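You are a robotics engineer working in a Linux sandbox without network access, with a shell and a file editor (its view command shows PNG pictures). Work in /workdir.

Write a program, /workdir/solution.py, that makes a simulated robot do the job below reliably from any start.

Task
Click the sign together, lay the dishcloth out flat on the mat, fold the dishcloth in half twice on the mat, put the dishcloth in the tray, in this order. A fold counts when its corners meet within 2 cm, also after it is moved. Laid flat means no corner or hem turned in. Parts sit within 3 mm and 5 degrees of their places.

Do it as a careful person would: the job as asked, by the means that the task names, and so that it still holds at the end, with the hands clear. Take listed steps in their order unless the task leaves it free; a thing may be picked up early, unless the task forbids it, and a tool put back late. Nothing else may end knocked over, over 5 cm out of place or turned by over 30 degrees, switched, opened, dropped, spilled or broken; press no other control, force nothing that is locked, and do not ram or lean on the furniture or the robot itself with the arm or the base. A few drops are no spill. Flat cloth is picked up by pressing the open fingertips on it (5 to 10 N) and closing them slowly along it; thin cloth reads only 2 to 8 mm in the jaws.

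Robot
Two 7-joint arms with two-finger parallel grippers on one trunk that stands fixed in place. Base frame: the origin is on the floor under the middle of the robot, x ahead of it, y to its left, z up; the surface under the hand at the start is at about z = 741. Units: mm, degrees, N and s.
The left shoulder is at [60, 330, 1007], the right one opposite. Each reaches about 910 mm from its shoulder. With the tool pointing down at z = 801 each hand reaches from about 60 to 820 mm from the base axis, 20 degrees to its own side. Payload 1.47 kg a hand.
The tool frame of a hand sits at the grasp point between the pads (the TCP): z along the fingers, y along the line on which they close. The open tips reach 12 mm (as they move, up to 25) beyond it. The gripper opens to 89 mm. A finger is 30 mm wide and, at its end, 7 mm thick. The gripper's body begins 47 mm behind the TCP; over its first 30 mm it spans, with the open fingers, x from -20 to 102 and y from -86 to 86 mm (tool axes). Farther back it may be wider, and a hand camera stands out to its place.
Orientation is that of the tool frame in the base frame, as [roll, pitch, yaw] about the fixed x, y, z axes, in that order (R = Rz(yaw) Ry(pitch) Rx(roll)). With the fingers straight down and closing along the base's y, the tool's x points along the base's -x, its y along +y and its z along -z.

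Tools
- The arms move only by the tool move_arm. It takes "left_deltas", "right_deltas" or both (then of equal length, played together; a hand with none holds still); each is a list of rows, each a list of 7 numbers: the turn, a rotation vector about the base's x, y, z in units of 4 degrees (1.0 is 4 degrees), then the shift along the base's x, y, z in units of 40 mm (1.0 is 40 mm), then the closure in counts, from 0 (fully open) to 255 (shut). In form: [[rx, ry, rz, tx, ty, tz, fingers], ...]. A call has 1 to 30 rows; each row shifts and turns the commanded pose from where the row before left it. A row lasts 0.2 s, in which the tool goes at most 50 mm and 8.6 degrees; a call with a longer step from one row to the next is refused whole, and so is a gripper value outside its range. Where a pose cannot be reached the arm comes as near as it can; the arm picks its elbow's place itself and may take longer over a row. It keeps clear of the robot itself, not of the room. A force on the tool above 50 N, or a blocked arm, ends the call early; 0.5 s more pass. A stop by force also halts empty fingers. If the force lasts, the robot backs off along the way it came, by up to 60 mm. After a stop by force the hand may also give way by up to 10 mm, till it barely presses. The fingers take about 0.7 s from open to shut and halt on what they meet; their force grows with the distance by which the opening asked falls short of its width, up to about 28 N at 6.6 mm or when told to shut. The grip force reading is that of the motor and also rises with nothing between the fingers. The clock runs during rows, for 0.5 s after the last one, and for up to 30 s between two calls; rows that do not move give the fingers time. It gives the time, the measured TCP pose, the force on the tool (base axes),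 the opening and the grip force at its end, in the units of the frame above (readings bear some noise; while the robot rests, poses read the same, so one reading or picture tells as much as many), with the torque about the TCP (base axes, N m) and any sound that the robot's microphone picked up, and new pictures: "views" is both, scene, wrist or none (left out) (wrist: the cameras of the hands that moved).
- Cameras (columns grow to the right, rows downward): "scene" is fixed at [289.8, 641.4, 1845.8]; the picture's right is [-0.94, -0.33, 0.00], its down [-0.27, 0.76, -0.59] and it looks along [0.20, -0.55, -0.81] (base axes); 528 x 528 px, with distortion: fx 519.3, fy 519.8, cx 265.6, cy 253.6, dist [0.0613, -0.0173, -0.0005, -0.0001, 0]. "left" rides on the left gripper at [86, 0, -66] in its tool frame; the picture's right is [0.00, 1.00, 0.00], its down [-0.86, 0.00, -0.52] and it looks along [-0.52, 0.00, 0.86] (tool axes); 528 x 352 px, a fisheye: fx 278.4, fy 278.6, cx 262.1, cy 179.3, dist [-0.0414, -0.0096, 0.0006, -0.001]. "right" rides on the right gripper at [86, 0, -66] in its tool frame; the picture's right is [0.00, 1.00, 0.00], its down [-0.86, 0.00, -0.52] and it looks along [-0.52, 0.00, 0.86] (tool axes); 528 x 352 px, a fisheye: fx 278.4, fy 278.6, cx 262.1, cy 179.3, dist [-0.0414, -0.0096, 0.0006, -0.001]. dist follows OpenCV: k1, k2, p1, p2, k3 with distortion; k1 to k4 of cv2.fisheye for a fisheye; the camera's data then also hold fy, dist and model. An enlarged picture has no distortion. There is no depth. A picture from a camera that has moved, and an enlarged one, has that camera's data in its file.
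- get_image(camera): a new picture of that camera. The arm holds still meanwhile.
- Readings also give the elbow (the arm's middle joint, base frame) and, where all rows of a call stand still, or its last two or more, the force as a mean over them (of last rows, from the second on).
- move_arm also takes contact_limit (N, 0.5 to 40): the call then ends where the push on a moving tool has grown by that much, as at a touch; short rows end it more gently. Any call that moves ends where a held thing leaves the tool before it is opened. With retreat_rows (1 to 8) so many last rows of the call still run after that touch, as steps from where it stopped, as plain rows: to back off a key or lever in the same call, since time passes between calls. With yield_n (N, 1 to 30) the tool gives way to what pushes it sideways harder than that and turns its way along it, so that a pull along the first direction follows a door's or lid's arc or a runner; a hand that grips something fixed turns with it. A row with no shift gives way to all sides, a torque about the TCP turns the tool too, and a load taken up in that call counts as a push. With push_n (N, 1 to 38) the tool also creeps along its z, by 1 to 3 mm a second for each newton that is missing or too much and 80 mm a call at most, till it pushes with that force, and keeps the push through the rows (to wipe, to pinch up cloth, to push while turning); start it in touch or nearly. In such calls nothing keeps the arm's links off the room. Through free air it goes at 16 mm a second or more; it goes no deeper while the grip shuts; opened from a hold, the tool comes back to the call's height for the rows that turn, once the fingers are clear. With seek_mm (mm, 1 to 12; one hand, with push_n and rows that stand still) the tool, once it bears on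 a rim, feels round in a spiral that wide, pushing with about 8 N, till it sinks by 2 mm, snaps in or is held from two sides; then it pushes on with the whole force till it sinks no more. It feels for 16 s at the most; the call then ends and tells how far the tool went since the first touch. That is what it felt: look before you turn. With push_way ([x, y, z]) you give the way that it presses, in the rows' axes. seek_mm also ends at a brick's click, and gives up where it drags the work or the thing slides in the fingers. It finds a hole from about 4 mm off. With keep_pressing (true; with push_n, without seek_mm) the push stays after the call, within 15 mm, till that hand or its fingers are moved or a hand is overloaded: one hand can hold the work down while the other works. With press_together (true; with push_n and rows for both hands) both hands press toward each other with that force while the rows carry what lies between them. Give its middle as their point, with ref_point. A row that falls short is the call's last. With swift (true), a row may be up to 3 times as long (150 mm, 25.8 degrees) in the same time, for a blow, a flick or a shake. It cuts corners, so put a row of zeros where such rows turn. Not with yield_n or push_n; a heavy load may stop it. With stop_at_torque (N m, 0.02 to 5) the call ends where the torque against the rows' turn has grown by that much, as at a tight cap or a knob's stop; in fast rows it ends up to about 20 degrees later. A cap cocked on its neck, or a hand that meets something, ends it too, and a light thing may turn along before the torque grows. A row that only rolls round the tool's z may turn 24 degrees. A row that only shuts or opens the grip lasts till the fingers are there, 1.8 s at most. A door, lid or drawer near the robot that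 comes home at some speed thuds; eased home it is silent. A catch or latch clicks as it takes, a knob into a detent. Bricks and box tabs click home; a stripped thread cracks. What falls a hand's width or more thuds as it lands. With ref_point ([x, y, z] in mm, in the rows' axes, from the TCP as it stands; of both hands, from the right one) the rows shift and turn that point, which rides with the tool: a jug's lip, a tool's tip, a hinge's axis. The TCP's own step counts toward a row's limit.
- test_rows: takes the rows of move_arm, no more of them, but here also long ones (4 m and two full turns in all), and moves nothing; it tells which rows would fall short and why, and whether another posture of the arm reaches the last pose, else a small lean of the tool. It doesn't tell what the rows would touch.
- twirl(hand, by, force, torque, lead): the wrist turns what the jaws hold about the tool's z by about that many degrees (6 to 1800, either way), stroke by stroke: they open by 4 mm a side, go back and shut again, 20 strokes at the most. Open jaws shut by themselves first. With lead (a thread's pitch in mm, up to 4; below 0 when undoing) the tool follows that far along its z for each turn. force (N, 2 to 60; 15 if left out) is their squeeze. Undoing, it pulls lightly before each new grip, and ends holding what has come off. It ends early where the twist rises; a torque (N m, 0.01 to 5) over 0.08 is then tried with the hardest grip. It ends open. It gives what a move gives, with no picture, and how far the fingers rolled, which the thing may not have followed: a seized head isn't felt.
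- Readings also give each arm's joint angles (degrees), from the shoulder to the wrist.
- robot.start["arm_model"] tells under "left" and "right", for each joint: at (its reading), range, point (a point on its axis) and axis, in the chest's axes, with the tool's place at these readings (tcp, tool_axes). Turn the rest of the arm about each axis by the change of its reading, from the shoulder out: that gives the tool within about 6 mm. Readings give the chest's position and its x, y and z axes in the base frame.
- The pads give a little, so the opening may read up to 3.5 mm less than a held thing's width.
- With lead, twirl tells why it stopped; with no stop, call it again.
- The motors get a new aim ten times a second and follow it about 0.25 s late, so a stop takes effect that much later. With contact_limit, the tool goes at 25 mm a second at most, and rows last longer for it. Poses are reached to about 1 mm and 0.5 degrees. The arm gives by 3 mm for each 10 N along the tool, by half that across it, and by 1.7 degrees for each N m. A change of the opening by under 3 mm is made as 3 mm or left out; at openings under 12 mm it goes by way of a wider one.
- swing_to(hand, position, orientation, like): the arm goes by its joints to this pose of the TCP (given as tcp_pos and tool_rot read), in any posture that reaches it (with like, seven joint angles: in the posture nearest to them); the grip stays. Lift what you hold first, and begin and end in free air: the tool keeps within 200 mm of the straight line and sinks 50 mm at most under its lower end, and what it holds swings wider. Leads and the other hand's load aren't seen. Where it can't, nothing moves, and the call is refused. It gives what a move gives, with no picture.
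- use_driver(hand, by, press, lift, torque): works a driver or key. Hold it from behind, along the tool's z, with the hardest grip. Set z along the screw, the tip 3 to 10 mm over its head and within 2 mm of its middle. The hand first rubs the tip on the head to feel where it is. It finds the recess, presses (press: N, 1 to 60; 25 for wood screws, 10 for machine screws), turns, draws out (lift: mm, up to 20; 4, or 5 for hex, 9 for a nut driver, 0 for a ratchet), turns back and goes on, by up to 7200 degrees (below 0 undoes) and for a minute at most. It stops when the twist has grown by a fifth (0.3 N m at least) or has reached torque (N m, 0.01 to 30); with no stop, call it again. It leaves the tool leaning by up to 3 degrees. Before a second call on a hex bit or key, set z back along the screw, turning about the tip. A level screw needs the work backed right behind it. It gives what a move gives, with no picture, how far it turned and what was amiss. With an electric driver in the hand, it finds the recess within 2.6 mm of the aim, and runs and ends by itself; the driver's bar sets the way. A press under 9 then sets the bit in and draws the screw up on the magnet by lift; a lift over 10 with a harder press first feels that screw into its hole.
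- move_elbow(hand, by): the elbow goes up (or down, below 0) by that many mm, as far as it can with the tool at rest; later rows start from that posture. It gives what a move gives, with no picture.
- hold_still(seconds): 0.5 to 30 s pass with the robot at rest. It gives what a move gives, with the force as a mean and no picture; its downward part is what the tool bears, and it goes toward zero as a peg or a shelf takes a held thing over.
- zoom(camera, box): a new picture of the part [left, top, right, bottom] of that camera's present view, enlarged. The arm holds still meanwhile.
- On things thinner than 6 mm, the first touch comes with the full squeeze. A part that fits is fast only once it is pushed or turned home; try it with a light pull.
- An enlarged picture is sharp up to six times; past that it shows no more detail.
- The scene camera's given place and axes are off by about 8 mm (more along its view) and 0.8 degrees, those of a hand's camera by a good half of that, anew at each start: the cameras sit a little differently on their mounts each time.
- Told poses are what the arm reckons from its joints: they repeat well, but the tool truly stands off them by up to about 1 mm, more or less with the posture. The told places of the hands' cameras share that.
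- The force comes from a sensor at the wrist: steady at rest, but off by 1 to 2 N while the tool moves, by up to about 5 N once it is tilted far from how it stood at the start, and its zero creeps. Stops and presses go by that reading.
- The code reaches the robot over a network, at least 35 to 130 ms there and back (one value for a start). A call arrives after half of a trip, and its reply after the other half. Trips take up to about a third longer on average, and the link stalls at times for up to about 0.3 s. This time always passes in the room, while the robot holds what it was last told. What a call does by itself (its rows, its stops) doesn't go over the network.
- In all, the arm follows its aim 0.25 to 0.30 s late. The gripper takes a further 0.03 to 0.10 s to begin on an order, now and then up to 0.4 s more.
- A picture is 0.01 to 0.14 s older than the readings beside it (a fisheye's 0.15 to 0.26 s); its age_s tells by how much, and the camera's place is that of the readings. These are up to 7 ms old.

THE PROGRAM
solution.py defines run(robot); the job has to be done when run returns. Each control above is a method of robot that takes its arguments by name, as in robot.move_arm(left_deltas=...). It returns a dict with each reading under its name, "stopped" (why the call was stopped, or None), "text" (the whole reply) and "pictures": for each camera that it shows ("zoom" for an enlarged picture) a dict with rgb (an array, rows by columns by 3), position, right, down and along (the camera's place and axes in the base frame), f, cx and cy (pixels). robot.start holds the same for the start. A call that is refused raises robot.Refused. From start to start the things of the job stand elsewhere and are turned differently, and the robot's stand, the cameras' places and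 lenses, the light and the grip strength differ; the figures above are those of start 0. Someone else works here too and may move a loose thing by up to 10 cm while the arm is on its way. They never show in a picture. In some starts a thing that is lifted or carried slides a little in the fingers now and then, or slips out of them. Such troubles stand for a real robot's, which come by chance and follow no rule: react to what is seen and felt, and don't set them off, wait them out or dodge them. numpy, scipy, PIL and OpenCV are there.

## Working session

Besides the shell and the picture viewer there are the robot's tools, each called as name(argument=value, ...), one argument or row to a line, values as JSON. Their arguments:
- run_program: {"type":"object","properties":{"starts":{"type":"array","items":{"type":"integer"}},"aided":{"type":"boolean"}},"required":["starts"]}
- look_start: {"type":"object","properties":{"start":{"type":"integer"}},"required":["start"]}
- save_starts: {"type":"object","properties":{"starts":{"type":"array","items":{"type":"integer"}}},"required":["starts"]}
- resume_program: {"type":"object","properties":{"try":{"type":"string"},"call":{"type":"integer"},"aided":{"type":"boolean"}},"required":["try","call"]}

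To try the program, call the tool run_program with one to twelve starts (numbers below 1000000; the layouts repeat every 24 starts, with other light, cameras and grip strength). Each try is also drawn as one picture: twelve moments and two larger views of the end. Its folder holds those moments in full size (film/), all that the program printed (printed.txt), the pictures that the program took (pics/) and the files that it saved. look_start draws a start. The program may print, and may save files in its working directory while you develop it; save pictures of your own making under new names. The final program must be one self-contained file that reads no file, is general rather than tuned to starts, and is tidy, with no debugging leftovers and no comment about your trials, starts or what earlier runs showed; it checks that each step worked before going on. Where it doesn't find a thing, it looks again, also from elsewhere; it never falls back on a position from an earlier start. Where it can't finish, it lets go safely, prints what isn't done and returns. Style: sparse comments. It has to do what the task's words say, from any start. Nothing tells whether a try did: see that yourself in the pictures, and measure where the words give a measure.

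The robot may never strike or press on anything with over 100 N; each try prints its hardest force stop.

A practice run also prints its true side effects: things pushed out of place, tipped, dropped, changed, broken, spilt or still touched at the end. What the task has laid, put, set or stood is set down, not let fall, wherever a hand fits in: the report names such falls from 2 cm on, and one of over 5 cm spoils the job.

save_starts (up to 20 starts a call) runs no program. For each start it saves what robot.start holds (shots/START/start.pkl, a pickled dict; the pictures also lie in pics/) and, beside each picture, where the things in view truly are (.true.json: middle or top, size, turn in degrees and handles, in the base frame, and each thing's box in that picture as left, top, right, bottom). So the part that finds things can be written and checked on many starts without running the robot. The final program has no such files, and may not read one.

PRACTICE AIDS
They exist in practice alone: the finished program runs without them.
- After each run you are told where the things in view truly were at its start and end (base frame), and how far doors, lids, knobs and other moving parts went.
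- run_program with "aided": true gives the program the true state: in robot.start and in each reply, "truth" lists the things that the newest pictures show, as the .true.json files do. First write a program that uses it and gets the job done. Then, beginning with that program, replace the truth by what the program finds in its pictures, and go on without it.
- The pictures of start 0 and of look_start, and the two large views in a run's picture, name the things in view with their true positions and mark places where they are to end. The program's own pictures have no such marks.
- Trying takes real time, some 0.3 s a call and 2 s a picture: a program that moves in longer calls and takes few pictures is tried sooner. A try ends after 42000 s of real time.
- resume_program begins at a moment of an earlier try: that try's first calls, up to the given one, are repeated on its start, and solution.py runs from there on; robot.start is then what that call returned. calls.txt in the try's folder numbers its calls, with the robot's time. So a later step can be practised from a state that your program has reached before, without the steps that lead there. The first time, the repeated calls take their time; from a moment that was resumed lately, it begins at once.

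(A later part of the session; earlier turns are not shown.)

run_program(
  starts=[72,73,74,75,76,77,78,79,80,81,82,83],
  aided=true,
)

```text
start 72: the program ran to its end; ended at 686 s after 461 calls; force stops 0; side effects: none; picture: runs/101_start72/film.png
truly, at the start (base frame, mm): card frame middle [678.0, -317.0, 769.0], turned -164.0 degrees; offer card middle [693.0, 149.0, 778.0], turned -87.0 degrees; header clip middle [689.0, 272.0, 755.0], turned 82.0 degrees; sign post middle [685.0, -209.0, 749.0], turned 176.0 degrees; sign post middle [670.0, -111.0, 749.0], turned 98.0 degrees; dishcloth middle [458.0, 253.0, 739.0], its own corners [[316.0, 462.0, 741.0], [273.0, 199.0, 674.0], [592.0, 52.0, 742.0], [691.0, 315.0, 741.0]], 100% lying open; mat top [490.0, -100.0, 741.0], turned -90.0 degrees; show tray top [545.0, -543.0, 744.0], turned -80.0 degrees
truly, at the end (base frame, mm): card frame middle [715.0, -1.0, 842.0], turned -90.0 degrees; offer card middle [714.0, 0.0, 860.0], turned -90.0 degrees; header clip middle [713.0, 0.0, 895.0], turned 90.0 degrees; sign post middle [715.0, 32.0, 790.0], turned -150.0 degrees; sign post middle [715.0, -32.0, 790.0], turned -164.0 degrees; dishcloth middle [458.0, 253.0, 739.0], its own corners [[316.0, 462.0, 741.0], [273.0, 199.0, 674.0], [592.0, 52.0, 742.0], [691.0, 315.0, 741.0]], 100% lying open; mat top [490.0, -100.0, 741.0], turned -90.0 degrees; show tray top [545.0, -543.0, 744.0], turned -80.0 degrees; tray middle [545.0, -543.0, 771.0], turned -80.0 degrees
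CFG v=0
sign at #424 ['[0,-3,842]', '[-1,-2,860]', '[-2,-2,895]']
#436 open m0.87 a0.89 yaw -22 at [-32,350] warp 7 err 53
Trying again: the hands cannot reach the cloth.
#448 open m0.87 a0.88 yaw -22 at [-32,350] warp 6 err 53
Trying again: the hands cannot reach the cloth.
#459 open m0.87 a0.88 yaw -22 at [-32,350] warp 6 err 53
Trying again: the hands cannot reach the cloth.
FAILED it failed three times

start 73: the program ran to its end; ended at 791 s after 506 calls; force stops 0; side effects: none; picture: runs/101_start73/film.png
truly, at the start (base frame, mm): card frame middle [697.0, -111.0, 769.0], turned 155.0 degrees; offer card middle [720.0, 269.0, 778.0], turned -76.0 degrees; header clip middle [720.0, 394.0, 755.0], turned -136.0 degrees; sign post middle [685.0, 221.0, 750.0], turned -93.0 degrees; sign post middle [765.0, 160.0, 749.0], turned -97.0 degrees; dishcloth middle [477.0, 346.0, 741.0], its own corners [[274.0, 496.0, 736.0], [271.0, 214.0, 738.0], [672.0, 204.0, 741.0], [676.0, 479.0, 741.0]], 100% lying open; mat top [490.0, 0.0, 741.0], turned -90.0 degrees; show tray top [533.0, -393.0, 744.0], turned -91.0 degrees; card block middle [718.0, 269.0, 750.0], turned -76.0 degrees; tray middle [533.0, -393.0, 771.0], turned -91.0 degrees; sign foot middle [715.0, 100.0, 752.0], turned -90.0 degrees
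truly, at the end (base frame, mm): card frame middle [715.0, 100.0, 842.0], turned 91.0 degrees; offer card middle [715.0, 101.0, 860.0], turned -89.0 degrees; header clip middle [713.0, 100.0, 895.0], turned 91.0 degrees; sign post middle [715.0, 132.0, 790.0], turned -139.0 degrees; sign post middle [715.0, 68.0, 790.0], turned 157.0 degrees; dishcloth middle [556.0, -389.0, 750.0], its own corners [[472.0, -325.0, 746.0], [471.0, -328.0, 745.0], [457.0, -328.0, 746.0], [457.0, -324.0, 745.0]], 26% lying open; mat top [490.0, 0.0, 741.0], turned -90.0 degrees; show tray top [533.0, -393.0, 744.0], turned -91.0 degrees; tray middle [533.0, -393.0, 771.0], turned -91.0 degrees
CFG v=0
sign at #394 ['[0,-2,842]', '[0,-1,860]', '[-2,-2,895]']
#403 open m0.87 a0.89 yaw -2 at [-14,344] warp 10 err 7
#403 slide [(0.4, '[160,-105,24]'), (3.5, '[-115,-105,24]')]
#423 open m0.94 a0.97 yaw 90 at [-2,4] warp 4 err 5
#429 pinch [2.5, 2.5]
#444 strip m0.96 a1.01 yaw 90 top-bottom [-2,-6,1] [-4,-6,2]
#453 scoop 6.5 5.6
#479 quarter m1.00 a1.05 yaw 90 L2,3,4-L1 [[6,2,1],[-6,4,3],[-11,2,5]] SPREAD 17
#480 way 5.6 [ 0.71 -0.01 -0.71]
#490 scoop 7.8 7.1
#493 laid 6.8
#504 tray m0.91 a0.96 yaw 0 L2,3,4-L1 [[-1,3,1],[14,4,0],[14,0,1]] SPREAD 15

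start 74: the program ran to its end; ended at 903 s after 599 calls; force stops 0; side effects: none; picture: runs/101_start74/film.png
truly, at the start (base frame, mm): card frame middle [746.0, -218.0, 768.0], turned 42.0 degrees; offer card middle [724.0, 163.0, 778.0], turned -62.0 degrees; header clip middle [749.0, 254.0, 755.0], turned -138.0 degrees; sign post middle [667.0, -189.0, 749.0], turned -68.0 degrees; dishcloth middle [449.0, 237.0, 739.0], its own corners [[273.0, 397.0, 711.0], [276.0, 119.0, 690.0], [634.0, 90.0, 742.0], [655.0, 361.0, 741.0]], 95% lying open; mat top [490.0, -100.0, 741.0], turned -90.0 degrees; show tray top [610.0, -449.0, 744.0], turned -94.0 degrees; card block middle [723.0, 162.0, 750.0], turned -62.0 degrees; sign foot middle [715.0, 0.0, 752.0], turned -90.0 degrees
truly, at the end (base frame, mm): card frame middle [716.0, 0.0, 842.0], turned 90.0 degrees; offer card middle [716.0, -1.0, 860.0], turned -90.0 degrees; header clip middle [716.0, -2.0, 895.0], turned 91.0 degrees; sign post middle [715.0, -32.0, 790.0], turned -38.0 degrees; sign post middle [715.0, 32.0, 790.0], turned -79.0 degrees; dishcloth middle [515.0, -82.0, 744.0], its own corners [[454.0, -285.0, 743.0], [455.0, -281.0, 742.0], [472.0, 108.0, 742.0], [462.0, 112.0, 742.0]], 49% lying open; mat top [490.0, -100.0, 741.0], turned -90.0 degrees; show tray top [610.0, -449.0, 744.0], turned -94.0 degrees; tray middle [610.0, -449.0, 771.0], turned -94.0 degrees
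CFG v=0
Trying again: the right arm was stopped: stopped (right hand): the held thing left the tool; the commanded pose is now the measured one.
Trying again: the post slipped out of the fingers.
sign at #483 ['[-1,0,842]', '[-1,-1,860]', '[-1,-2,895]']
#495 open m0.62 a0.63 yaw -3 at [-132,336] warp 2 err 130
#495 slide [(0.2, '[160,-105,24]'), (18.2, '[-21,-111,28]')]
#516 open m0.86 a0.92 yaw 80 at [-2,36] warp 14 err 4
#516 square (2, 3) [[1,-45],[15,11],[-34,41],[-46,-39]]
#539 open m0.89 a0.94 yaw 92 at [-4,20] warp 6 err 6
#548 pinch [2.3, 2.3]
#564 strip m0.91 a0.97 yaw 92 top-bottom [-2,-4,1] [-2,-2,1]
#573 scoop 6.4 3.2
Trying again: not all layers of the cloth were taken.
#585 strip m0.83 a0.93 yaw 92 top-bottom [-1,-4,1] [-10,4,0]
Trying again: the first fold is not neat.
#596 strip m0.83 a0.93 yaw 92 top-bottom [-1,-4,1] [-10,4,0]
Trying again: the first fold is not neat.
FAILED it failed three times

start 75: the program crashed; ended at 758 s after 464 calls; force stops 0; side effects: none; picture: runs/101_start75/film.png
truly, at the start (base frame, mm): card frame middle [620.0, -316.0, 769.0], turned -156.0 degrees; offer card middle [679.0, 106.0, 778.0], turned -88.0 degrees; header clip middle [637.0, 122.0, 755.0], turned -90.0 degrees; sign post middle [657.0, -143.0, 749.0], turned 165.0 degrees; sign post middle [663.0, -226.0, 749.0], turned -94.0 degrees; dishcloth middle [408.0, 213.0, 740.0], its own corners [[218.0, 345.0, 702.0], [217.0, 64.0, 725.0], [614.0, 87.0, 741.0], [593.0, 368.0, 741.0]], 100% lying open; mat top [440.0, -150.0, 741.0], turned -90.0 degrees; show tray top [544.0, -545.0, 744.0], turned -101.0 degrees; card block middle [677.0, 106.0, 750.0], turned -88.0 degrees; sign foot middle [665.0, -50.0, 752.0], turned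 -90.0 degrees; leaflet middle [838.0, -18.0, 873.0], turned -98.0 degrees
truly, at the end (base frame, mm): card frame middle [665.0, -50.0, 842.0], turned -90.0 degrees; offer card middle [666.0, -49.0, 860.0], turned -90.0 degrees; header clip middle [666.0, -50.0, 895.0], turned 90.0 degrees; sign post middle [665.0, -82.0, 790.0], turned -148.0 degrees; sign post middle [665.0, -18.0, 790.0], turned -152.0 degrees; dishcloth middle [608.0, -472.0, 768.0], its own corners [[689.0, -332.0, 741.0], [693.0, -347.0, 741.0], [506.0, -474.0, 745.0], [642.0, -574.0, 745.0]], 34% lying open; mat top [440.0, -150.0, 741.0], turned -90.0 degrees; show tray top [544.0, -545.0, 744.0], turned -101.0 degrees; tray middle [544.0, -545.0, 771.0], turned -101.0 degrees
CFG v=0
sign at #350 ['[0,-4,842]', '[1,-3,860]', '[1,-4,895]']
#361 open m0.83 a0.85 yaw 4 at [-34,358] warp 6 err 21
#361 slide [(0.2, '[160,-105,24]'), (3.6, '[-115,-105,24]')]
#382 open m0.94 a0.97 yaw 88 at [-4,18] warp 3 err 2
#392 pinch [2.3, 2.3]
#408 strip m0.95 a1.00 yaw 89 top-bottom [-1,-7,1] [-5,-5,2]
#419 scoop 7.6 4.3
#447 quarter m0.99 a1.04 yaw 88 L2,3,4-L1 [[6,2,1],[-1,6,3],[-2,-2,5]] SPREAD 10
#448 way 3.3 [ 0.69 -0.14 -0.71]
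#457 scoop 12.9 11.6
#460 laid 11.2
Trying again: no camera can be brought over the tray.
Trying again: no camera can be brought over the tray.
Trying again: no camera can be brought over the tray.
FAILED it failed three times
Traceback (most recent call last):
  File "solution.py", line 2019, in run
    for h in rig.hands: h.park()
                        ~~~~~~^^
  File "solution.py", line 398, in park
    self.go(p, tool(self.outward(p)))
    ~~~~~~~^^^^^^^^^^^^^^^^^^^^^^^^^^
  File "solution.py", line 386, in go
    for posture in self.route(q)[1:]:
                   ~~~~~~~~~~^^^
  File "solution.py", line 355, in route
    raise Failed(f"no clear way for the {self.side} arm")
<run_path>.Failed: no clear way for the right arm

start 76: the program ran to its end; ended at 903 s after 585 calls; force stops 0; side effects: none; picture: runs/101_start76/film.png
truly, at the start (base frame, mm): card frame middle [619.0, -209.0, 769.0], turned 18.0 degrees; offer card middle [644.0, 78.0, 778.0], turned -92.0 degrees; header clip middle [706.0, 148.0, 755.0], turned 96.0 degrees; sign post middle [659.0, -328.0, 749.0], turned 115.0 degrees; sign post middle [742.0, -320.0, 749.0], turned -153.0 degrees; dishcloth middle [402.0, 270.0, 739.0], its own corners [[249.0, 472.0, 741.0], [223.0, 204.0, 671.0], [547.0, 77.0, 742.0], [631.0, 345.0, 741.0]], 100% lying open; mat top [440.0, -150.0, 741.0], turned -90.0 degrees; show tray top [490.0, -585.0, 744.0], turned -92.0 degrees
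truly, at the end (base frame, mm): card frame middle [665.0, -50.0, 842.0], turned 90.0 degrees; offer card middle [664.0, -50.0, 860.0], turned -90.0 degrees; header clip middle [664.0, -50.0, 895.0], turned 91.0 degrees; sign post middle [665.0, -82.0, 790.0], turned -139.0 degrees; sign post middle [665.0, -18.0, 790.0], turned -142.0 degrees; dishcloth middle [502.0, -586.0, 754.0], its own corners [[419.0, -517.0, 746.0], [426.0, -516.0, 745.0], [458.0, -526.0, 758.0], [418.0, -518.0, 757.0]], 24% lying open; mat top [440.0, -150.0, 741.0], turned -90.0 degrees; show tray top [490.0, -585.0, 744.0], turned -92.0 degrees; tray middle [490.0, -585.0, 771.0], turned -92.0 degrees
CFG v=0
Looking again: the tray is not in sight.
Looking again: the views of the foot do not agree.
sign at #434 ['[2,-2,842]', '[1,-2,860]', '[1,-2,895]']
#446 open m0.85 a0.87 yaw -18 at [-36,418] warp 8 err 55
#446 slide [(8.1, '[160,-96,28]'), (6.2, '[-75,-105,24]')]
#468 open m0.79 a0.89 yaw 90 at [-12,4] warp 18 err 13
#468 square (1, 0) [[-10,-6],[23,-11],[2,4],[4,-12]]
#492 open m0.87 a0.94 yaw 88 at [2,14] warp 5 err 6
#500 pinch [2.3, 2.3]
#516 strip m0.95 a1.00 yaw 88 top-bottom [-3,-8,1] [-6,2,2]
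#526 scoop 6.9 4.3
#556 quarter m0.93 a0.99 yaw 88 L2,3,4-L1 [[7,2,1],[-1,-13,3],[-53,-19,5]] SPREAD 63
#557 way 3.7 [ 0.71 -0.02 -0.71]
#565 scoop 6.9 6.9
#568 laid 6.3
#578 tray m0.77 a0.88 yaw -10 L2,3,4-L1 [[7,-2,1],[8,-3,12],[-33,-4,13]] SPREAD 42

start 77: the program ran to its end; ended at 759 s after 475 calls; force stops 0; side effects: none; picture: runs/101_start77/film.png
truly, at the start (base frame, mm): card frame middle [683.0, -55.0, 768.0], turned -178.0 degrees; offer card middle [697.0, 162.0, 778.0], turned -103.0 degrees; header clip middle [634.0, 251.0, 755.0], turned 95.0 degrees; sign post middle [738.0, -223.0, 749.0], turned 125.0 degrees; sign post middle [677.0, -166.0, 749.0], turned -86.0 degrees; dishcloth middle [400.0, 307.0, 739.0], its own corners [[221.0, 406.0, 675.0], [227.0, 132.0, 738.0], [622.0, 213.0, 741.0], [561.0, 488.0, 741.0]], 100% lying open; mat top [440.0, -50.0, 741.0], turned -90.0 degrees; show tray top [524.0, -487.0, 744.0], turned -81.0 degrees; sign foot middle [665.0, 50.0, 752.0], turned -90.0 degrees; card block middle [696.0, 162.0, 750.0], turned -103.0 degrees; tray middle [524.0, -487.0, 771.0], turned -81.0 degrees
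truly, at the end (base frame, mm): card frame middle [665.0, 50.0, 842.0], turned -90.0 degrees; offer card middle [665.0, 49.0, 860.0], turned 91.0 degrees; header clip middle [665.0, 50.0, 895.0], turned 91.0 degrees; sign post middle [665.0, 17.0, 790.0], turned -98.0 degrees; sign post middle [665.0, 81.0, 790.0], turned -144.0 degrees; dishcloth middle [554.0, -485.0, 752.0], its own corners [[461.0, -438.0, 748.0], [463.0, -440.0, 745.0], [459.0, -429.0, 770.0], [462.0, -434.0, 745.0]], 26% lying open; mat top [440.0, -50.0, 741.0], turned -90.0 degrees; show tray top [524.0, -487.0, 744.0], turned -81.0 degrees; tray middle [524.0, -487.0, 771.0], turned -81.0 degrees
CFG v=0
Trying again: the post has been moved.
sign at #337 ['[0,-2,842]', '[0,-3,860]', '[0,-2,895]']
#347 open m0.82 a0.84 yaw 12 at [-40,354] warp 5 err 45
#347 slide [(0.2, '[160,-105,24]'), (2.2, '[-135,-105,24]')]
#368 open m0.95 a0.98 yaw 88 at [-2,2] warp 4 err 4
#375 pinch [2.4, 2.4]
#390 strip m0.97 a1.01 yaw 90 top-bottom [-3,-6,1] [-7,-5,1]
#398 scoop 6.8 3.7
Trying again: not all layers of the cloth were taken.
#409 strip m0.94 a0.98 yaw 90 top-bottom [-3,-5,1] [8,1,0]
#421 scoop 5.4 6.1
#449 quarter m0.99 a1.07 yaw 89 L2,3,4-L1 [[6,3,1],[2,1,12],[13,10,2]] SPREAD 17
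#450 way 3.8 [ 0.7   0.12 -0.71]
#460 scoop 8.2 7.5
#463 laid 7.1
#473 tray m0.88 a0.96 yaw 6 L2,3,4-L1 [[2,2,3],[3,11,25],[0,6,0]] SPREAD 28

start 78: the program ran to its end; ended at 795 s after 487 calls; force stops 0; side effects: none; picture: runs/101_start78/film.png
truly, at the start (base frame, mm): card frame middle [730.0, -184.0, 768.0], turned 11.0 degrees; offer card middle [705.0, 273.0, 778.0], turned -88.0 degrees; header clip middle [632.0, 271.0, 755.0], turned 58.0 degrees; sign post middle [732.0, 163.0, 749.0], turned -108.0 degrees; sign post middle [698.0, 32.0, 749.0], turned -12.0 degrees; dishcloth middle [421.0, 375.0, 740.0], its own corners [[241.0, 553.0, 741.0], [213.0, 275.0, 709.0], [593.0, 205.0, 742.0], [638.0, 483.0, 741.0]], 100% lying open; mat top [440.0, 50.0, 741.0], turned -90.0 degrees; show tray top [475.0, -394.0, 744.0], turned -90.0 degrees; tray middle [475.0, -394.0, 771.0], turned -90.0 degrees; sign foot middle [665.0, 150.0, 752.0], turned -90.0 degrees; card block middle [703.0, 273.0, 750.0], turned -88.0 degrees
truly, at the end (base frame, mm): card frame middle [665.0, 150.0, 842.0], turned 90.0 degrees; offer card middle [664.0, 150.0, 860.0], turned -90.0 degrees; header clip middle [664.0, 151.0, 895.0], turned -90.0 degrees; sign post middle [665.0, 182.0, 790.0], turned 160.0 degrees; sign post middle [665.0, 118.0, 790.0], turned -139.0 degrees; dishcloth middle [402.0, -292.0, 769.0], its own corners [[284.0, -229.0, 745.0], [274.0, -191.0, 747.0], [495.0, -469.0, 745.0], [456.0, -327.0, 745.0]], 36% lying open; mat top [440.0, 50.0, 741.0], turned -90.0 degrees; show tray top [475.0, -394.0, 744.0], turned -90.0 degrees; tray middle [475.0, -394.0, 771.0], turned -90.0 degrees
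CFG v=0
sign at #366 ['[0,-4,842]', '[-1,-4,860]', '[-1,-3,895]']
#376 open m0.87 a0.89 yaw -10 at [-20,322] warp 7 err 14
#376 slide [(0.8, '[160,-105,24]'), (4.9, '[-95,-105,24]')]
#398 open m0.94 a0.98 yaw 88 at [-2,4] warp 3 err 4
#404 pinch [2.4, 2.4]
#420 strip m0.97 a1.01 yaw 90 top-bottom [-2,-6,1] [-4,-4,2]
#433 scoop 8.0 6.0
#462 quarter m0.99 a1.04 yaw 90 L2,3,4-L1 [[6,3,1],[-2,7,3],[-3,0,5]] SPREAD 10
#463 way 3.6 [-0.71  0.   -0.71]
#471 scoop 12.0 11.2
#474 laid 10.8
#485 tray m0.68 a0.84 yaw 124 L2,3,4-L1 [[-37,13,-2],[-215,-75,-2],[-354,-28,-2]] SPREAD 355

start 79: the program ran to its end; ended at 604 s after 401 calls; force stops 0; side effects: none; picture: runs/101_start79/film.png
truly, at the start (base frame, mm): card frame middle [712.0, -244.0, 768.0], turned 175.0 degrees; offer card middle [581.0, 219.0, 778.0], turned -60.0 degrees; header clip middle [592.0, 334.0, 755.0], turned -137.0 degrees; sign post middle [651.0, -147.0, 749.0], turned -98.0 degrees; sign post middle [597.0, -94.0, 749.0], turned 95.0 degrees; dishcloth middle [361.0, 337.0, 739.0], its own corners [[212.0, 542.0, 741.0], [173.0, 276.0, 679.0], [502.0, 141.0, 742.0], [592.0, 407.0, 741.0]], 100% lying open; mat top [390.0, -50.0, 741.0], turned -90.0 degrees; show tray top [499.0, -434.0, 744.0], turned -95.0 degrees; card block middle [579.0, 218.0, 750.0], turned -60.0 degrees; sign foot middle [615.0, 50.0, 752.0], turned -90.0 degrees; leaflet middle [812.0, 90.0, 873.0], turned -90.0 degrees
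truly, at the end (base frame, mm): card frame middle [615.0, 50.0, 842.0], turned -89.0 degrees; offer card middle [615.0, 50.0, 860.0], turned -89.0 degrees; header clip middle [614.0, 50.0, 895.0], turned 90.0 degrees; sign post middle [615.0, 18.0, 790.0], turned -149.0 degrees; sign post middle [615.0, 82.0, 790.0], turned -147.0 degrees; dishcloth middle [361.0, 337.0, 739.0], its own corners [[212.0, 542.0, 741.0], [173.0, 276.0, 679.0], [502.0, 141.0, 742.0], [592.0, 407.0, 741.0]], 100% lying open; mat top [390.0, -50.0, 741.0], turned -90.0 degrees; show tray top [499.0, -434.0, 744.0], turned -95.0 degrees; tray middle [499.0, -434.0, 771.0], turned -95.0 degrees
CFG v=0
sign at #363 ['[0,-2,842]', '[0,-2,860]', '[-1,-2,895]']
#373 open m0.88 a0.90 yaw -20 at [-30,386] warp 4 err 49
Trying again: the hands cannot reach the cloth.
#385 open m0.87 a0.89 yaw -20 at [-28,384] warp 9 err 47
Trying again: the hands cannot reach the cloth.
#396 open m0.87 a0.89 yaw -20 at [-30,384] warp 8 err 49
Trying again: the hands cannot reach the cloth.
FAILED it failed three times

start 80: the program ran to its end; ended at 617 s after 414 calls; force stops 0; side effects: none; picture: runs/101_start80/film.png
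truly, at the start (base frame, mm): card frame middle [684.0, -127.0, 768.0], turned -114.0 degrees; offer card middle [679.0, 257.0, 778.0], turned -88.0 degrees; header clip middle [702.0, 403.0, 755.0], turned 6.0 degrees; sign post middle [610.0, 261.0, 749.0], turned -27.0 degrees; sign post middle [803.0, -183.0, 749.0], turned 130.0 degrees; dishcloth middle [409.0, 314.0, 740.0], its own corners [[273.0, 526.0, 741.0], [222.0, 265.0, 677.0], [545.0, 121.0, 742.0], [633.0, 347.0, 741.0]], 97% lying open; mat top [440.0, 0.0, 741.0], turned -90.0 degrees; show tray top [522.0, -421.0, 744.0], turned -87.0 degrees; card block middle [677.0, 256.0, 750.0], turned -88.0 degrees; sign foot middle [665.0, 100.0, 752.0], turned -90.0 degrees; tray middle [522.0, -421.0, 771.0], turned -87.0 degrees
truly, at the end (base frame, mm): card frame middle [664.0, 99.0, 842.0], turned -90.0 degrees; offer card middle [665.0, 99.0, 860.0], turned -90.0 degrees; header clip middle [666.0, 100.0, 895.0], turned -89.0 degrees; sign post middle [665.0, 67.0, 790.0], turned 157.0 degrees; sign post middle [665.0, 131.0, 790.0], turned -127.0 degrees; dishcloth middle [412.0, 314.0, 740.0], its own corners [[274.0, 526.0, 741.0], [224.0, 264.0, 678.0], [548.0, 120.0, 742.0], [638.0, 353.0, 741.0]], 98% lying open; mat top [440.0, 0.0, 741.0], turned -90.0 degrees; show tray top [522.0, -421.0, 744.0], turned -87.0 degrees; tray middle [522.0, -421.0, 771.0], turned -87.0 degrees
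CFG v=0
sign at #384 ['[-1,-3,842]', '[0,-3,860]', '[1,-2,895]']
#394 open m0.83 a0.87 yaw -24 at [-28,312] warp 19 err 52
Trying again: the hands cannot reach the cloth.
#404 open m0.82 a0.86 yaw -20 at [-28,312] warp 9 err 50
Trying again: the hands cannot reach the cloth.
#413 open m0.82 a0.86 yaw -20 at [-28,312] warp 4 err 50
Trying again: the hands cannot reach the cloth.
FAILED it failed three times

start 81: the program ran to its end; ended at 1029 s after 722 calls; force stops 0; side effects: none; picture: runs/101_start81/film.png
truly, at the start (base frame, mm): card frame middle [617.0, -348.0, 769.0], turned 26.0 degrees; offer card middle [626.0, 85.0, 778.0], turned -78.0 degrees; header clip middle [719.0, 137.0, 755.0], turned -104.0 degrees; sign post middle [661.0, -264.0, 749.0], turned -124.0 degrees; sign post middle [740.0, -372.0, 749.0], turned -28.0 degrees; dishcloth middle [470.0, 277.0, 741.0], its own corners [[259.0, 416.0, 741.0], [270.0, 134.0, 741.0], [672.0, 145.0, 741.0], [661.0, 426.0, 741.0]], 100% lying open; mat top [440.0, -150.0, 741.0], turned -90.0 degrees; show tray top [560.0, -562.0, 744.0], turned -90.0 degrees; card block middle [625.0, 85.0, 750.0], turned -78.0 degrees; sign foot middle [665.0, -50.0, 752.0], turned -90.0 degrees; leaflet middle [859.0, -50.0, 873.0], turned -90.0 degrees
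truly, at the end (base frame, mm): card frame middle [617.0, -348.0, 769.0], turned 26.0 degrees; offer card middle [626.0, 85.0, 778.0], turned -78.0 degrees; header clip middle [719.0, 137.0, 755.0], turned -104.0 degrees; sign post middle [688.0, -243.0, 749.0], turned 159.0 degrees; sign post middle [428.0, -314.0, 750.0], turned 88.0 degrees; dishcloth middle [443.0, -144.0, 743.0], its own corners [[310.0, -355.0, 742.0], [576.0, -345.0, 744.0], [577.0, 55.0, 742.0], [297.0, 46.0, 742.0]], 100% lying open; mat top [440.0, -150.0, 741.0], turned -90.0 degrees; show tray top [560.0, -562.0, 744.0], turned -90.0 degrees; tray middle [560.0, -562.0, 771.0], turned -90.0 degrees
CFG v=0
Trying again: the post does not go in.
Trying again: the post does not go in.
Trying again: the post does not go in.
Trying again: the post does not go in.
Trying again: the post does not go in.
Trying again: the post does not go in.
SIGN FAILED the post could not be fitted
sign at #587 ['[-48,-300,769]', '[-39,133,778]', '[54,185,755]']
#599 open m0.91 a0.94 yaw 1 at [34,425] warp 5 err 9
#599 slide [(3.1, '[160,-105,24]'), (4.4, '[-115,-105,24]')]
#620 open m0.86 a0.91 yaw 88 at [-2,3] warp 34 err 23
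#620 square (1, 0) [[-27,-36],[9,-1],[1,6],[3,-8]]
#642 open m0.88 a0.92 yaw 94 at [14,1] warp 22 err 18
#642 square (2, 3) [[-21,4],[-3,-4],[19,-1],[18,30]]
#664 open m0.88 a0.92 yaw 90 at [0,11] warp 9 err 6
#664 square (1, 0) [[-9,-11],[-4,-2],[-1,1],[0,-3]]
#686 open m0.89 a0.93 yaw 90 at [6,5] warp 8 err 6
#686 square (2, 3) [[-4,0],[-3,2],[8,4],[7,8]]
#708 open m0.89 a0.93 yaw 90 at [2,13] warp 8 err 5
#708 square (1, 0) [[-11,-7],[-9,-2],[-1,0],[-1,0]]
FAILED the cloth could not be laid out on the mat

start 82: the program ran to its end; ended at 960 s after 666 calls; force stops 0; side effects: none; picture: runs/101_start82/film.png
truly, at the start (base frame, mm): card frame middle [700.0, -240.0, 768.0], turned -79.0 degrees; offer card middle [743.0, 162.0, 778.0], turned -100.0 degrees; header clip middle [721.0, 269.0, 755.0], turned -3.0 degrees; sign post middle [676.0, -98.0, 750.0], turned -20.0 degrees; sign post middle [767.0, -70.0, 749.0], turned 109.0 degrees; dishcloth middle [461.0, 312.0, 740.0], its own corners [[267.0, 431.0, 698.0], [274.0, 153.0, 736.0], [673.0, 198.0, 741.0], [637.0, 477.0, 741.0]], 100% lying open; mat top [490.0, -50.0, 741.0], turned -90.0 degrees; show tray top [592.0, -472.0, 744.0], turned -91.0 degrees; sign foot middle [715.0, 50.0, 752.0], turned -90.0 degrees
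truly, at the end (base frame, mm): card frame middle [715.0, 50.0, 842.0], turned 90.0 degrees; offer card middle [784.0, 214.0, 751.0], turned -86.0 degrees; header clip middle [721.0, 269.0, 755.0], turned -3.0 degrees; sign post middle [715.0, 82.0, 790.0], turned -161.0 degrees; sign post middle [715.0, 18.0, 790.0], turned 158.0 degrees; dishcloth middle [374.0, 311.0, 717.0], its own corners [[287.0, 433.0, 586.0], [287.0, 153.0, 619.0], [564.0, 196.0, 741.0], [529.0, 476.0, 741.0]], 72% lying open; mat top [490.0, -50.0, 741.0], turned -90.0 degrees; show tray top [592.0, -472.0, 744.0], turned -91.0 degrees; tray middle [592.0, -472.0, 771.0], turned -91.0 degrees
CFG v=0
Trying again: the post was not gripped.
Trying again: the left arm was stopped: stopped (left hand): the held thing left the tool; the commanded pose is now the measured one.
Trying again: the card slipped out of the fingers.
Trying again: the card has been moved.
SIGN FAILED the card was not found
sign at #628 ['[0,-2,842]', '[69,162,751]', '[6,217,755]']
#640 open m0.59 a0.60 yaw 7 at [-138,358] warp 4 err 151
Trying again: the hands cannot reach the cloth.
#650 open m0.59 a0.60 yaw 7 at [-138,358] warp 6 err 151
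Trying again: the hands cannot reach the cloth.
#659 open m0.59 a0.60 yaw 7 at [-138,358] warp 5 err 151
Trying again: the hands cannot reach the cloth.
FAILED it failed three times

start 83: the program ran to its end; ended at 722 s after 468 calls; force stops 0; side effects: none; picture: runs/101_start83/film.png
truly, at the start (base frame, mm): card frame middle [715.0, -44.0, 768.0], turned 104.0 degrees; offer card middle [625.0, 317.0, 778.0], turned -119.0 degrees; header clip middle [758.0, 407.0, 755.0], turned -20.0 degrees; sign post middle [694.0, -169.0, 749.0], turned -71.0 degrees; sign post middle [615.0, 53.0, 750.0], turned -17.0 degrees; dishcloth middle [400.0, 460.0, 739.0], its own corners [[233.0, 651.0, 740.0], [225.0, 379.0, 673.0], [556.0, 276.0, 742.0], [623.0, 549.0, 741.0]], 99% lying open; mat top [440.0, 50.0, 741.0], turned -90.0 degrees; show tray top [565.0, -367.0, 744.0], turned -94.0 degrees; card block middle [623.0, 318.0, 750.0], turned -119.0 degrees; tray middle [565.0, -367.0, 771.0], turned -94.0 degrees; sign foot middle [665.0, 150.0, 752.0], turned -90.0 degrees
truly, at the end (base frame, mm): card frame middle [665.0, 150.0, 842.0], turned 91.0 degrees; offer card middle [664.0, 150.0, 860.0], turned 91.0 degrees; header clip middle [664.0, 150.0, 895.0], turned -89.0 degrees; sign post middle [665.0, 118.0, 790.0], turned 112.0 degrees; sign post middle [665.0, 182.0, 790.0], turned -131.0 degrees; dishcloth middle [464.0, 49.0, 744.0], its own corners [[397.0, -154.0, 743.0], [399.0, -148.0, 742.0], [412.0, 231.0, 742.0], [398.0, 235.0, 742.0]], 51% lying open; mat top [440.0, 50.0, 741.0], turned -90.0 degrees; show tray top [565.0, -367.0, 744.0], turned -94.0 degrees; tray middle [565.0, -367.0, 771.0],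 turned -94.0 degrees
CFG v=0
sign at #365 ['[0,-2,842]', '[-1,-2,860]', '[-1,-2,895]']
#375 open m0.83 a0.85 yaw -14 at [-42,408] warp 5 err 56
#375 slide [(0.1, '[160,-105,24]'), (14.4, '[-75,-114,28]')]
#397 open m0.94 a0.97 yaw 90 at [0,-2] warp 3 err 5
#403 pinch [2.5, 2.5]
#419 strip m0.96 a1.00 yaw 90 top-bottom [-2,-7,1] [-4,-1,1]
#432 scoop 6.8 3.7
Trying again: not all layers of the cloth were taken.
#444 strip m0.91 a0.96 yaw 90 top-bottom [-2,-6,1] [-11,4,4]
#453 scoop 8.7 3.7
Trying again: not all layers of the cloth were taken.
#465 strip m0.86 a0.93 yaw 90 top-bottom [-2,-6,1] [-14,4,0]
Trying again: the first fold is not neat.
FAILED it failed three times
```

```bash
cd /workdir; wc -l src/*.py dev/e54.py; cat dev/e54.py; cat src/dbg.py; ls runs | tail -15
```

```text
  398 src/a_core.py
   81 src/b_view.py
  124 src/c_fit.py
  221 src/d_parts.py
  107 src/dbg.py
  290 src/e_chart.py
   71 src/f_plan.py
  292 src/g_sign.py
  228 src/h_cloth.py
  151 src/i_fold.py
   36 src/j_main.py
   20 dev/e54.py
 2019 total
def run(robot):
    global QUIET,CAP; QUIET=True; c=CFG; c.update(nextcfg())
    steps=dict(flat=first_fold,strip=second_fold,quarter=into_tray)
    if c.get('stage'): rig=restore(robot,'/workdir/runs/%s/state.pkl'%c['run'])
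    else:
        rig=Rig(robot); survey(rig)
        try:
            if c.get('nosign'): fake_sign(rig)
            else: build_sign(rig)
        except (Failed,Hopeless) as why:
            print('SIGN FAILED',why); CAP+=400
            for h in rig.hands: h.held=None; h.grip(60)
            back_off(rig)
        keep(rig); print('sign at #%d'%len(LOG),[fmt(np.array(t['centre'])-rig.mat[0]-(225,100,-741)) for n in ('card frame','offer card','header clip') for t in (truth(rig,n,False) or [])])
    QUIET=False
    try:
        for k in list(steps)[list(steps).index(c.get('stage','flat')):]: persist(rig,steps[k])
    except (Failed,Hopeless) as why: print('FAILED',why)
    CAP+=50
    for h in rig.hands: h.park()

# ======== development only
import pickle, time
np.set_printoptions(precision=2, suppress=True, linewidth=200)
LOG = []; CAP=1300; VERBOSE=False
_call = Rig.call
def _logged(self, control, **a):
    if len(LOG)>CAP: raise Hopeless("call cap")
    r = _call(self, control, **a); LOG.append(r); return r
Rig.call = _logged
def show(h, tag=''):
    r = h.rig.reading; s = h.side
    extra = ' / '.join(l for l in r['text'].split('\n') if l and not l.startswith(('left_', 'right_', 'chest', 'time', 'left joints', 'right joints')))
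    print(tag, '#%d' % len(LOG), 't', r['time'], s[0], r[s + '_tcp_pos'], r[s + '_tool_rot'], 'F', r[s + '_ft_force'], 'T', r[s + '_wrist_torque'], 'w', r[s + '_gripper_width'], 'q', np.round(r[s + '_joint angles']).astype(int).tolist(), extra)
def truth(rig, name, say=True):
    for r in LOG[::-1] + [rig.robot.start]:
        t = [t for t in r.get('truth') or [] if t['name'] == name]
        if t:
            if say: print('  T', name, [(k.get('centre', k.get('top')), k.get('yaw'), k.get('tilt'), k.get('foot_top_z')) for k in t])
            return t
def dzoom(h, P, size):
    p, R = h.p, h.R
    Q = np.array([[0, 1, 0], [-.8567, 0, -.5158], [-.5158, 0, .8567]]) @ (R.T @ (P - p) - [86, 0, -66])
    r = np.hypot(Q[0], Q[1]) + 1e-9; th = np.arctan2(r, Q[2]); d = th * (1 - .0414 * th ** 2)
    u = 278 * d * Q[:2] / r + [264, 176]; hw = min(174, size / 2 / norm(Q) * 278); u = np.clip(u, hw, [528 - hw, 352 - hw])
    return h.rig.call('zoom', camera=h.side, box=[int(u[0] - hw), int(u[1] - hw), int(u[0] + hw), int(u[1] + hw)])['pictures']['zoom']
def dlook(P, yaw, elev, dist):
    R = tool(yaw, 90 - elev + 31)
    return np.array(P) - R @ [-.5158, 0, .8567] * dist - R @ [86, 0, -66], R
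def nextcfg():
    import fcntl; lock=open('/workdir/dev/lock','w'); fcntl.flock(lock,fcntl.LOCK_EX)
    L = open('/workdir/dev/cfgs.txt').read().strip().split('\n'); open('/workdir/dev/cfgs.txt', 'w').write('\n'.join(L[1:]) + '\n'); print('CFG', L[0]); return eval('dict(%s)' % L[0])
def true_part(t):
    cls={'sign foot':Foot,'sign post':Post,'card frame':Frame,'offer card':Card,'header clip':Clip}[t['name']]
    R=turn(Z,t['yaw'])
    if cls is Post and t['tilt']>45: R=R@turn(Y,90)
    if cls is Card: R=R@turn(X,-t['tilt'])
    q=cls(np.zeros(3),R); q.place(np.array(t['centre'],float)-R[:,2]*q.height/2,R)
    if cls in (Foot,Frame) and q.p[2]<745: q.place(at(q.p,TABLE),R)
    return q
def true_scene(rig,T):
    M=np.array(T['mat'][0]['top']); F=at(M+[225,100,0],740)
    rig.parts=[Foot(F,turn(Z,-90))]+[true_part(t) for n in ('sign post','card frame','offer card','header clip') for t in T[n]]
    c=T['offer card'][0]; rig.fixtures['block']=[Box(at(np.array(c['centre'])-heading(c['yaw']+90)*1.5,TABLE+10),turn(Z,c['yaw']),(76,28,20))]
    t=T['show tray'][0]; rig.fixtures['tray']=[Box(at(t['top'],771),turn(Z,t['yaw']),(275,407,63))]
    t=T['leaflet'][0] if 'leaflet' in T else dict(centre=F+[185,30,0],yaw=-90)
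    c=np.array(t['centre'],float); R=turn(Z,t['yaw'])
    rig.fixtures['leaflet']=[Box(at(c,873)+R@[0,s*46,0],R@turn(X,s*19),(420,10,282)) for s in (1,-1)]
    return M
_measure=measure; SHOTS=[]; KEEP=False; MUTE=None
def measure(rig,part,views,*a,**k):
    p0,R0=part.centre,part.R; before=part.pose; s=_measure(rig,part,views,*a,**k)
    if KEEP: pickle.dump(dict(name=part.name,before=before,after=part.pose,held=bool(part.holder),a=a,k=k,screens=[(b.centre,b.R,b.half*2) for b in screens(rig,part)],views=[({**v.picture,'rgb':cv2.imencode('.png',v.picture['rgb'])[1]},v.p,v.R,v.width,v.mount) for v in views]),open('m%03d.pkl'%len(SHOTS),'wb'))
    if MUTE is not None: MUTE.append(s)
    else: (dbg if s<.62 or norm(part.centre-p0)>3.5 else dbg2)('  meas m%d'%len(SHOTS),part.name,'sup %.2f'%s,part.centre.round(1),'d',(part.centre-p0).round(1),turn_between(R0,part.R).round(1))
    for v in views:
        im=(255*(v.rgb/255)**.7).astype(np.uint8); pts=np.vstack([outline(v,placed(m.look()[0],*m.pose),screens(rig,m),2)[0] for m in rig.parts if m.stands_on(part)])
        for u in v.project(pts): cv2.circle(im,tuple((u*8).round().astype(int).tolist()),11,(0,255,0),-1,shift=3)
        cv2.putText(im,'%d %s %.2f'%(len(LOG),part.name,s),(5,30),0,1,(255,0,255),2); cv2.imwrite('m%03d.jpg'%len(SHOTS),im[...,::-1]); SHOTS.append(0)
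    return s
def all_truth(rig):
    T={}
    for r in [rig.robot.start]+LOG:
        for t in r.get('truth') or []: T.setdefault(t['name'],{})[tuple(np.round(np.array(t.get('centre',t.get('top')))/30)) if 'post' in t['name'] else 0]=t
    return {k:list(v.values()) for k,v in T.items()}

def dbg2(*a): print('#%d'%len(LOG),*a,file=open('log.txt','a'))
def dbg(*a): dbg2(*a); QUIET or print('#%d'%len(LOG),*a)
QUIET=False
_rec=recognise
def recognise(rig,part,eye):
    global MUTE
    MUTE=[]; ok=_rec(rig,part,eye); (dbg2 if ok else dbg)(' rec m%d'%len(SHOTS),part.name,ok,np.round(MUTE,2),part.centre.round()); MUTE=None
    return ok
def corners_true(rig,fresh=False):
    if fresh: rig.call('get_image',camera='scene')
    t=truth(rig,'dishcloth',False)
    return np.array(t[0]['own_corners']) if t else np.zeros((4,3))
def spread(C): return max(norm(a-c) for a in C for c in C)
def fmt(a): return str(np.round(a).astype(int).tolist()).replace(' ','')
ORDER=[]
def report(rig,cloth,tag):
    C=corners_true(rig,True); M=rig.mat[0]; head='%s m%.2f a%.2f yaw %.0f'%(tag,cloth.match,cloth.area/cloth.size.prod(),cloth.yaw)
    if not C.any(): return dbg(head)
    dbg2(tag,fmt(C-M))
    if tag in ('open','cover'):
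        err=max(min(norm(c[:2]-k[:2]) for k in cloth.corners) for c in C)
        return dbg(head,'at',fmt((cloth.p-M)[:2]),'warp %.0f err %.0f'%(cloth.warp,err))
    if tag=='strip':
        i=np.argsort(C[:,1]); a,b=i[:2][np.argsort(C[i[:2],2])],i[2:][np.argsort(C[i[2:],2])]; ORDER[:]=[a[0],a[1],b[1],b[0]]
        return dbg(head,'top-bottom',fmt(C[a[1]]-C[a[0]]),fmt(C[b[1]]-C[b[0]]))
    L=C[ORDER or [1,0,3,2]]; out=cloth.R[:,0]*np.sign((L.mean(0)-cloth.p)@cloth.R[:,0]); side=cloth.R[:,1]*np.sign((L.mean(0)-cloth.p)@cloth.R[:,1])
    dbg(head,'L2,3,4-L1',fmt((L[1:]-L[0])@np.array([out,side,Z]).T),'SPREAD %.0f'%spread(C))
def keep(rig,name='state.pkl'):
    pickle.dump(dict(mat=rig.mat,low=rig.low,high=rig.high,fixtures={k:[(b.centre,b.R,b.half*2) for b in v] for k,v in rig.fixtures.items()},parts=[(q.name,q.pose) for q in rig.parts],mounts=[h.eye.mount for h in rig.hands]),open(name,'wb'))
def restore(robot,path):
    st=pickle.load(open(path,'rb')); rig=Rig(robot); rig.mat,rig.low,rig.high=st['mat'],st['low'],st['high']
    rig.fixtures={k:[Box(*b) for b in v] for k,v in st['fixtures'].items()}
    rig.parts=[{'foot':Foot,'post':Post,'frame':Frame,'card':Card,'clip':Clip}[n](*pose) for n,pose in st['parts']]
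    for h,m in zip(rig.hands,st['mounts']): h.eye.mount,h.eye.calibrated=m,True
    return rig
def fake_sign(rig):
    f=rig.all(Foot)[0]; rig.fixtures['sign']=[Box(f.p+Z*85,f.R,(96,22,170))]
CFG=dict(run='066_start28',td=74,d=44,d1=18,lever=5,sweep=10)
def peek(rig,tag,zoom=None):
    C=corners_true(rig,True); dbg(tag,fmt(C-rig.mat[0]),'spread %.0f'%spread(C) if spread(C)<100 else '')
    return C
098_start33
099_start28
100_start33
101_start72
101_start73
101_start74
101_start75
101_start76
101_start77
101_start78
101_start79
101_start80
101_start81
101_start82
101_start83
```

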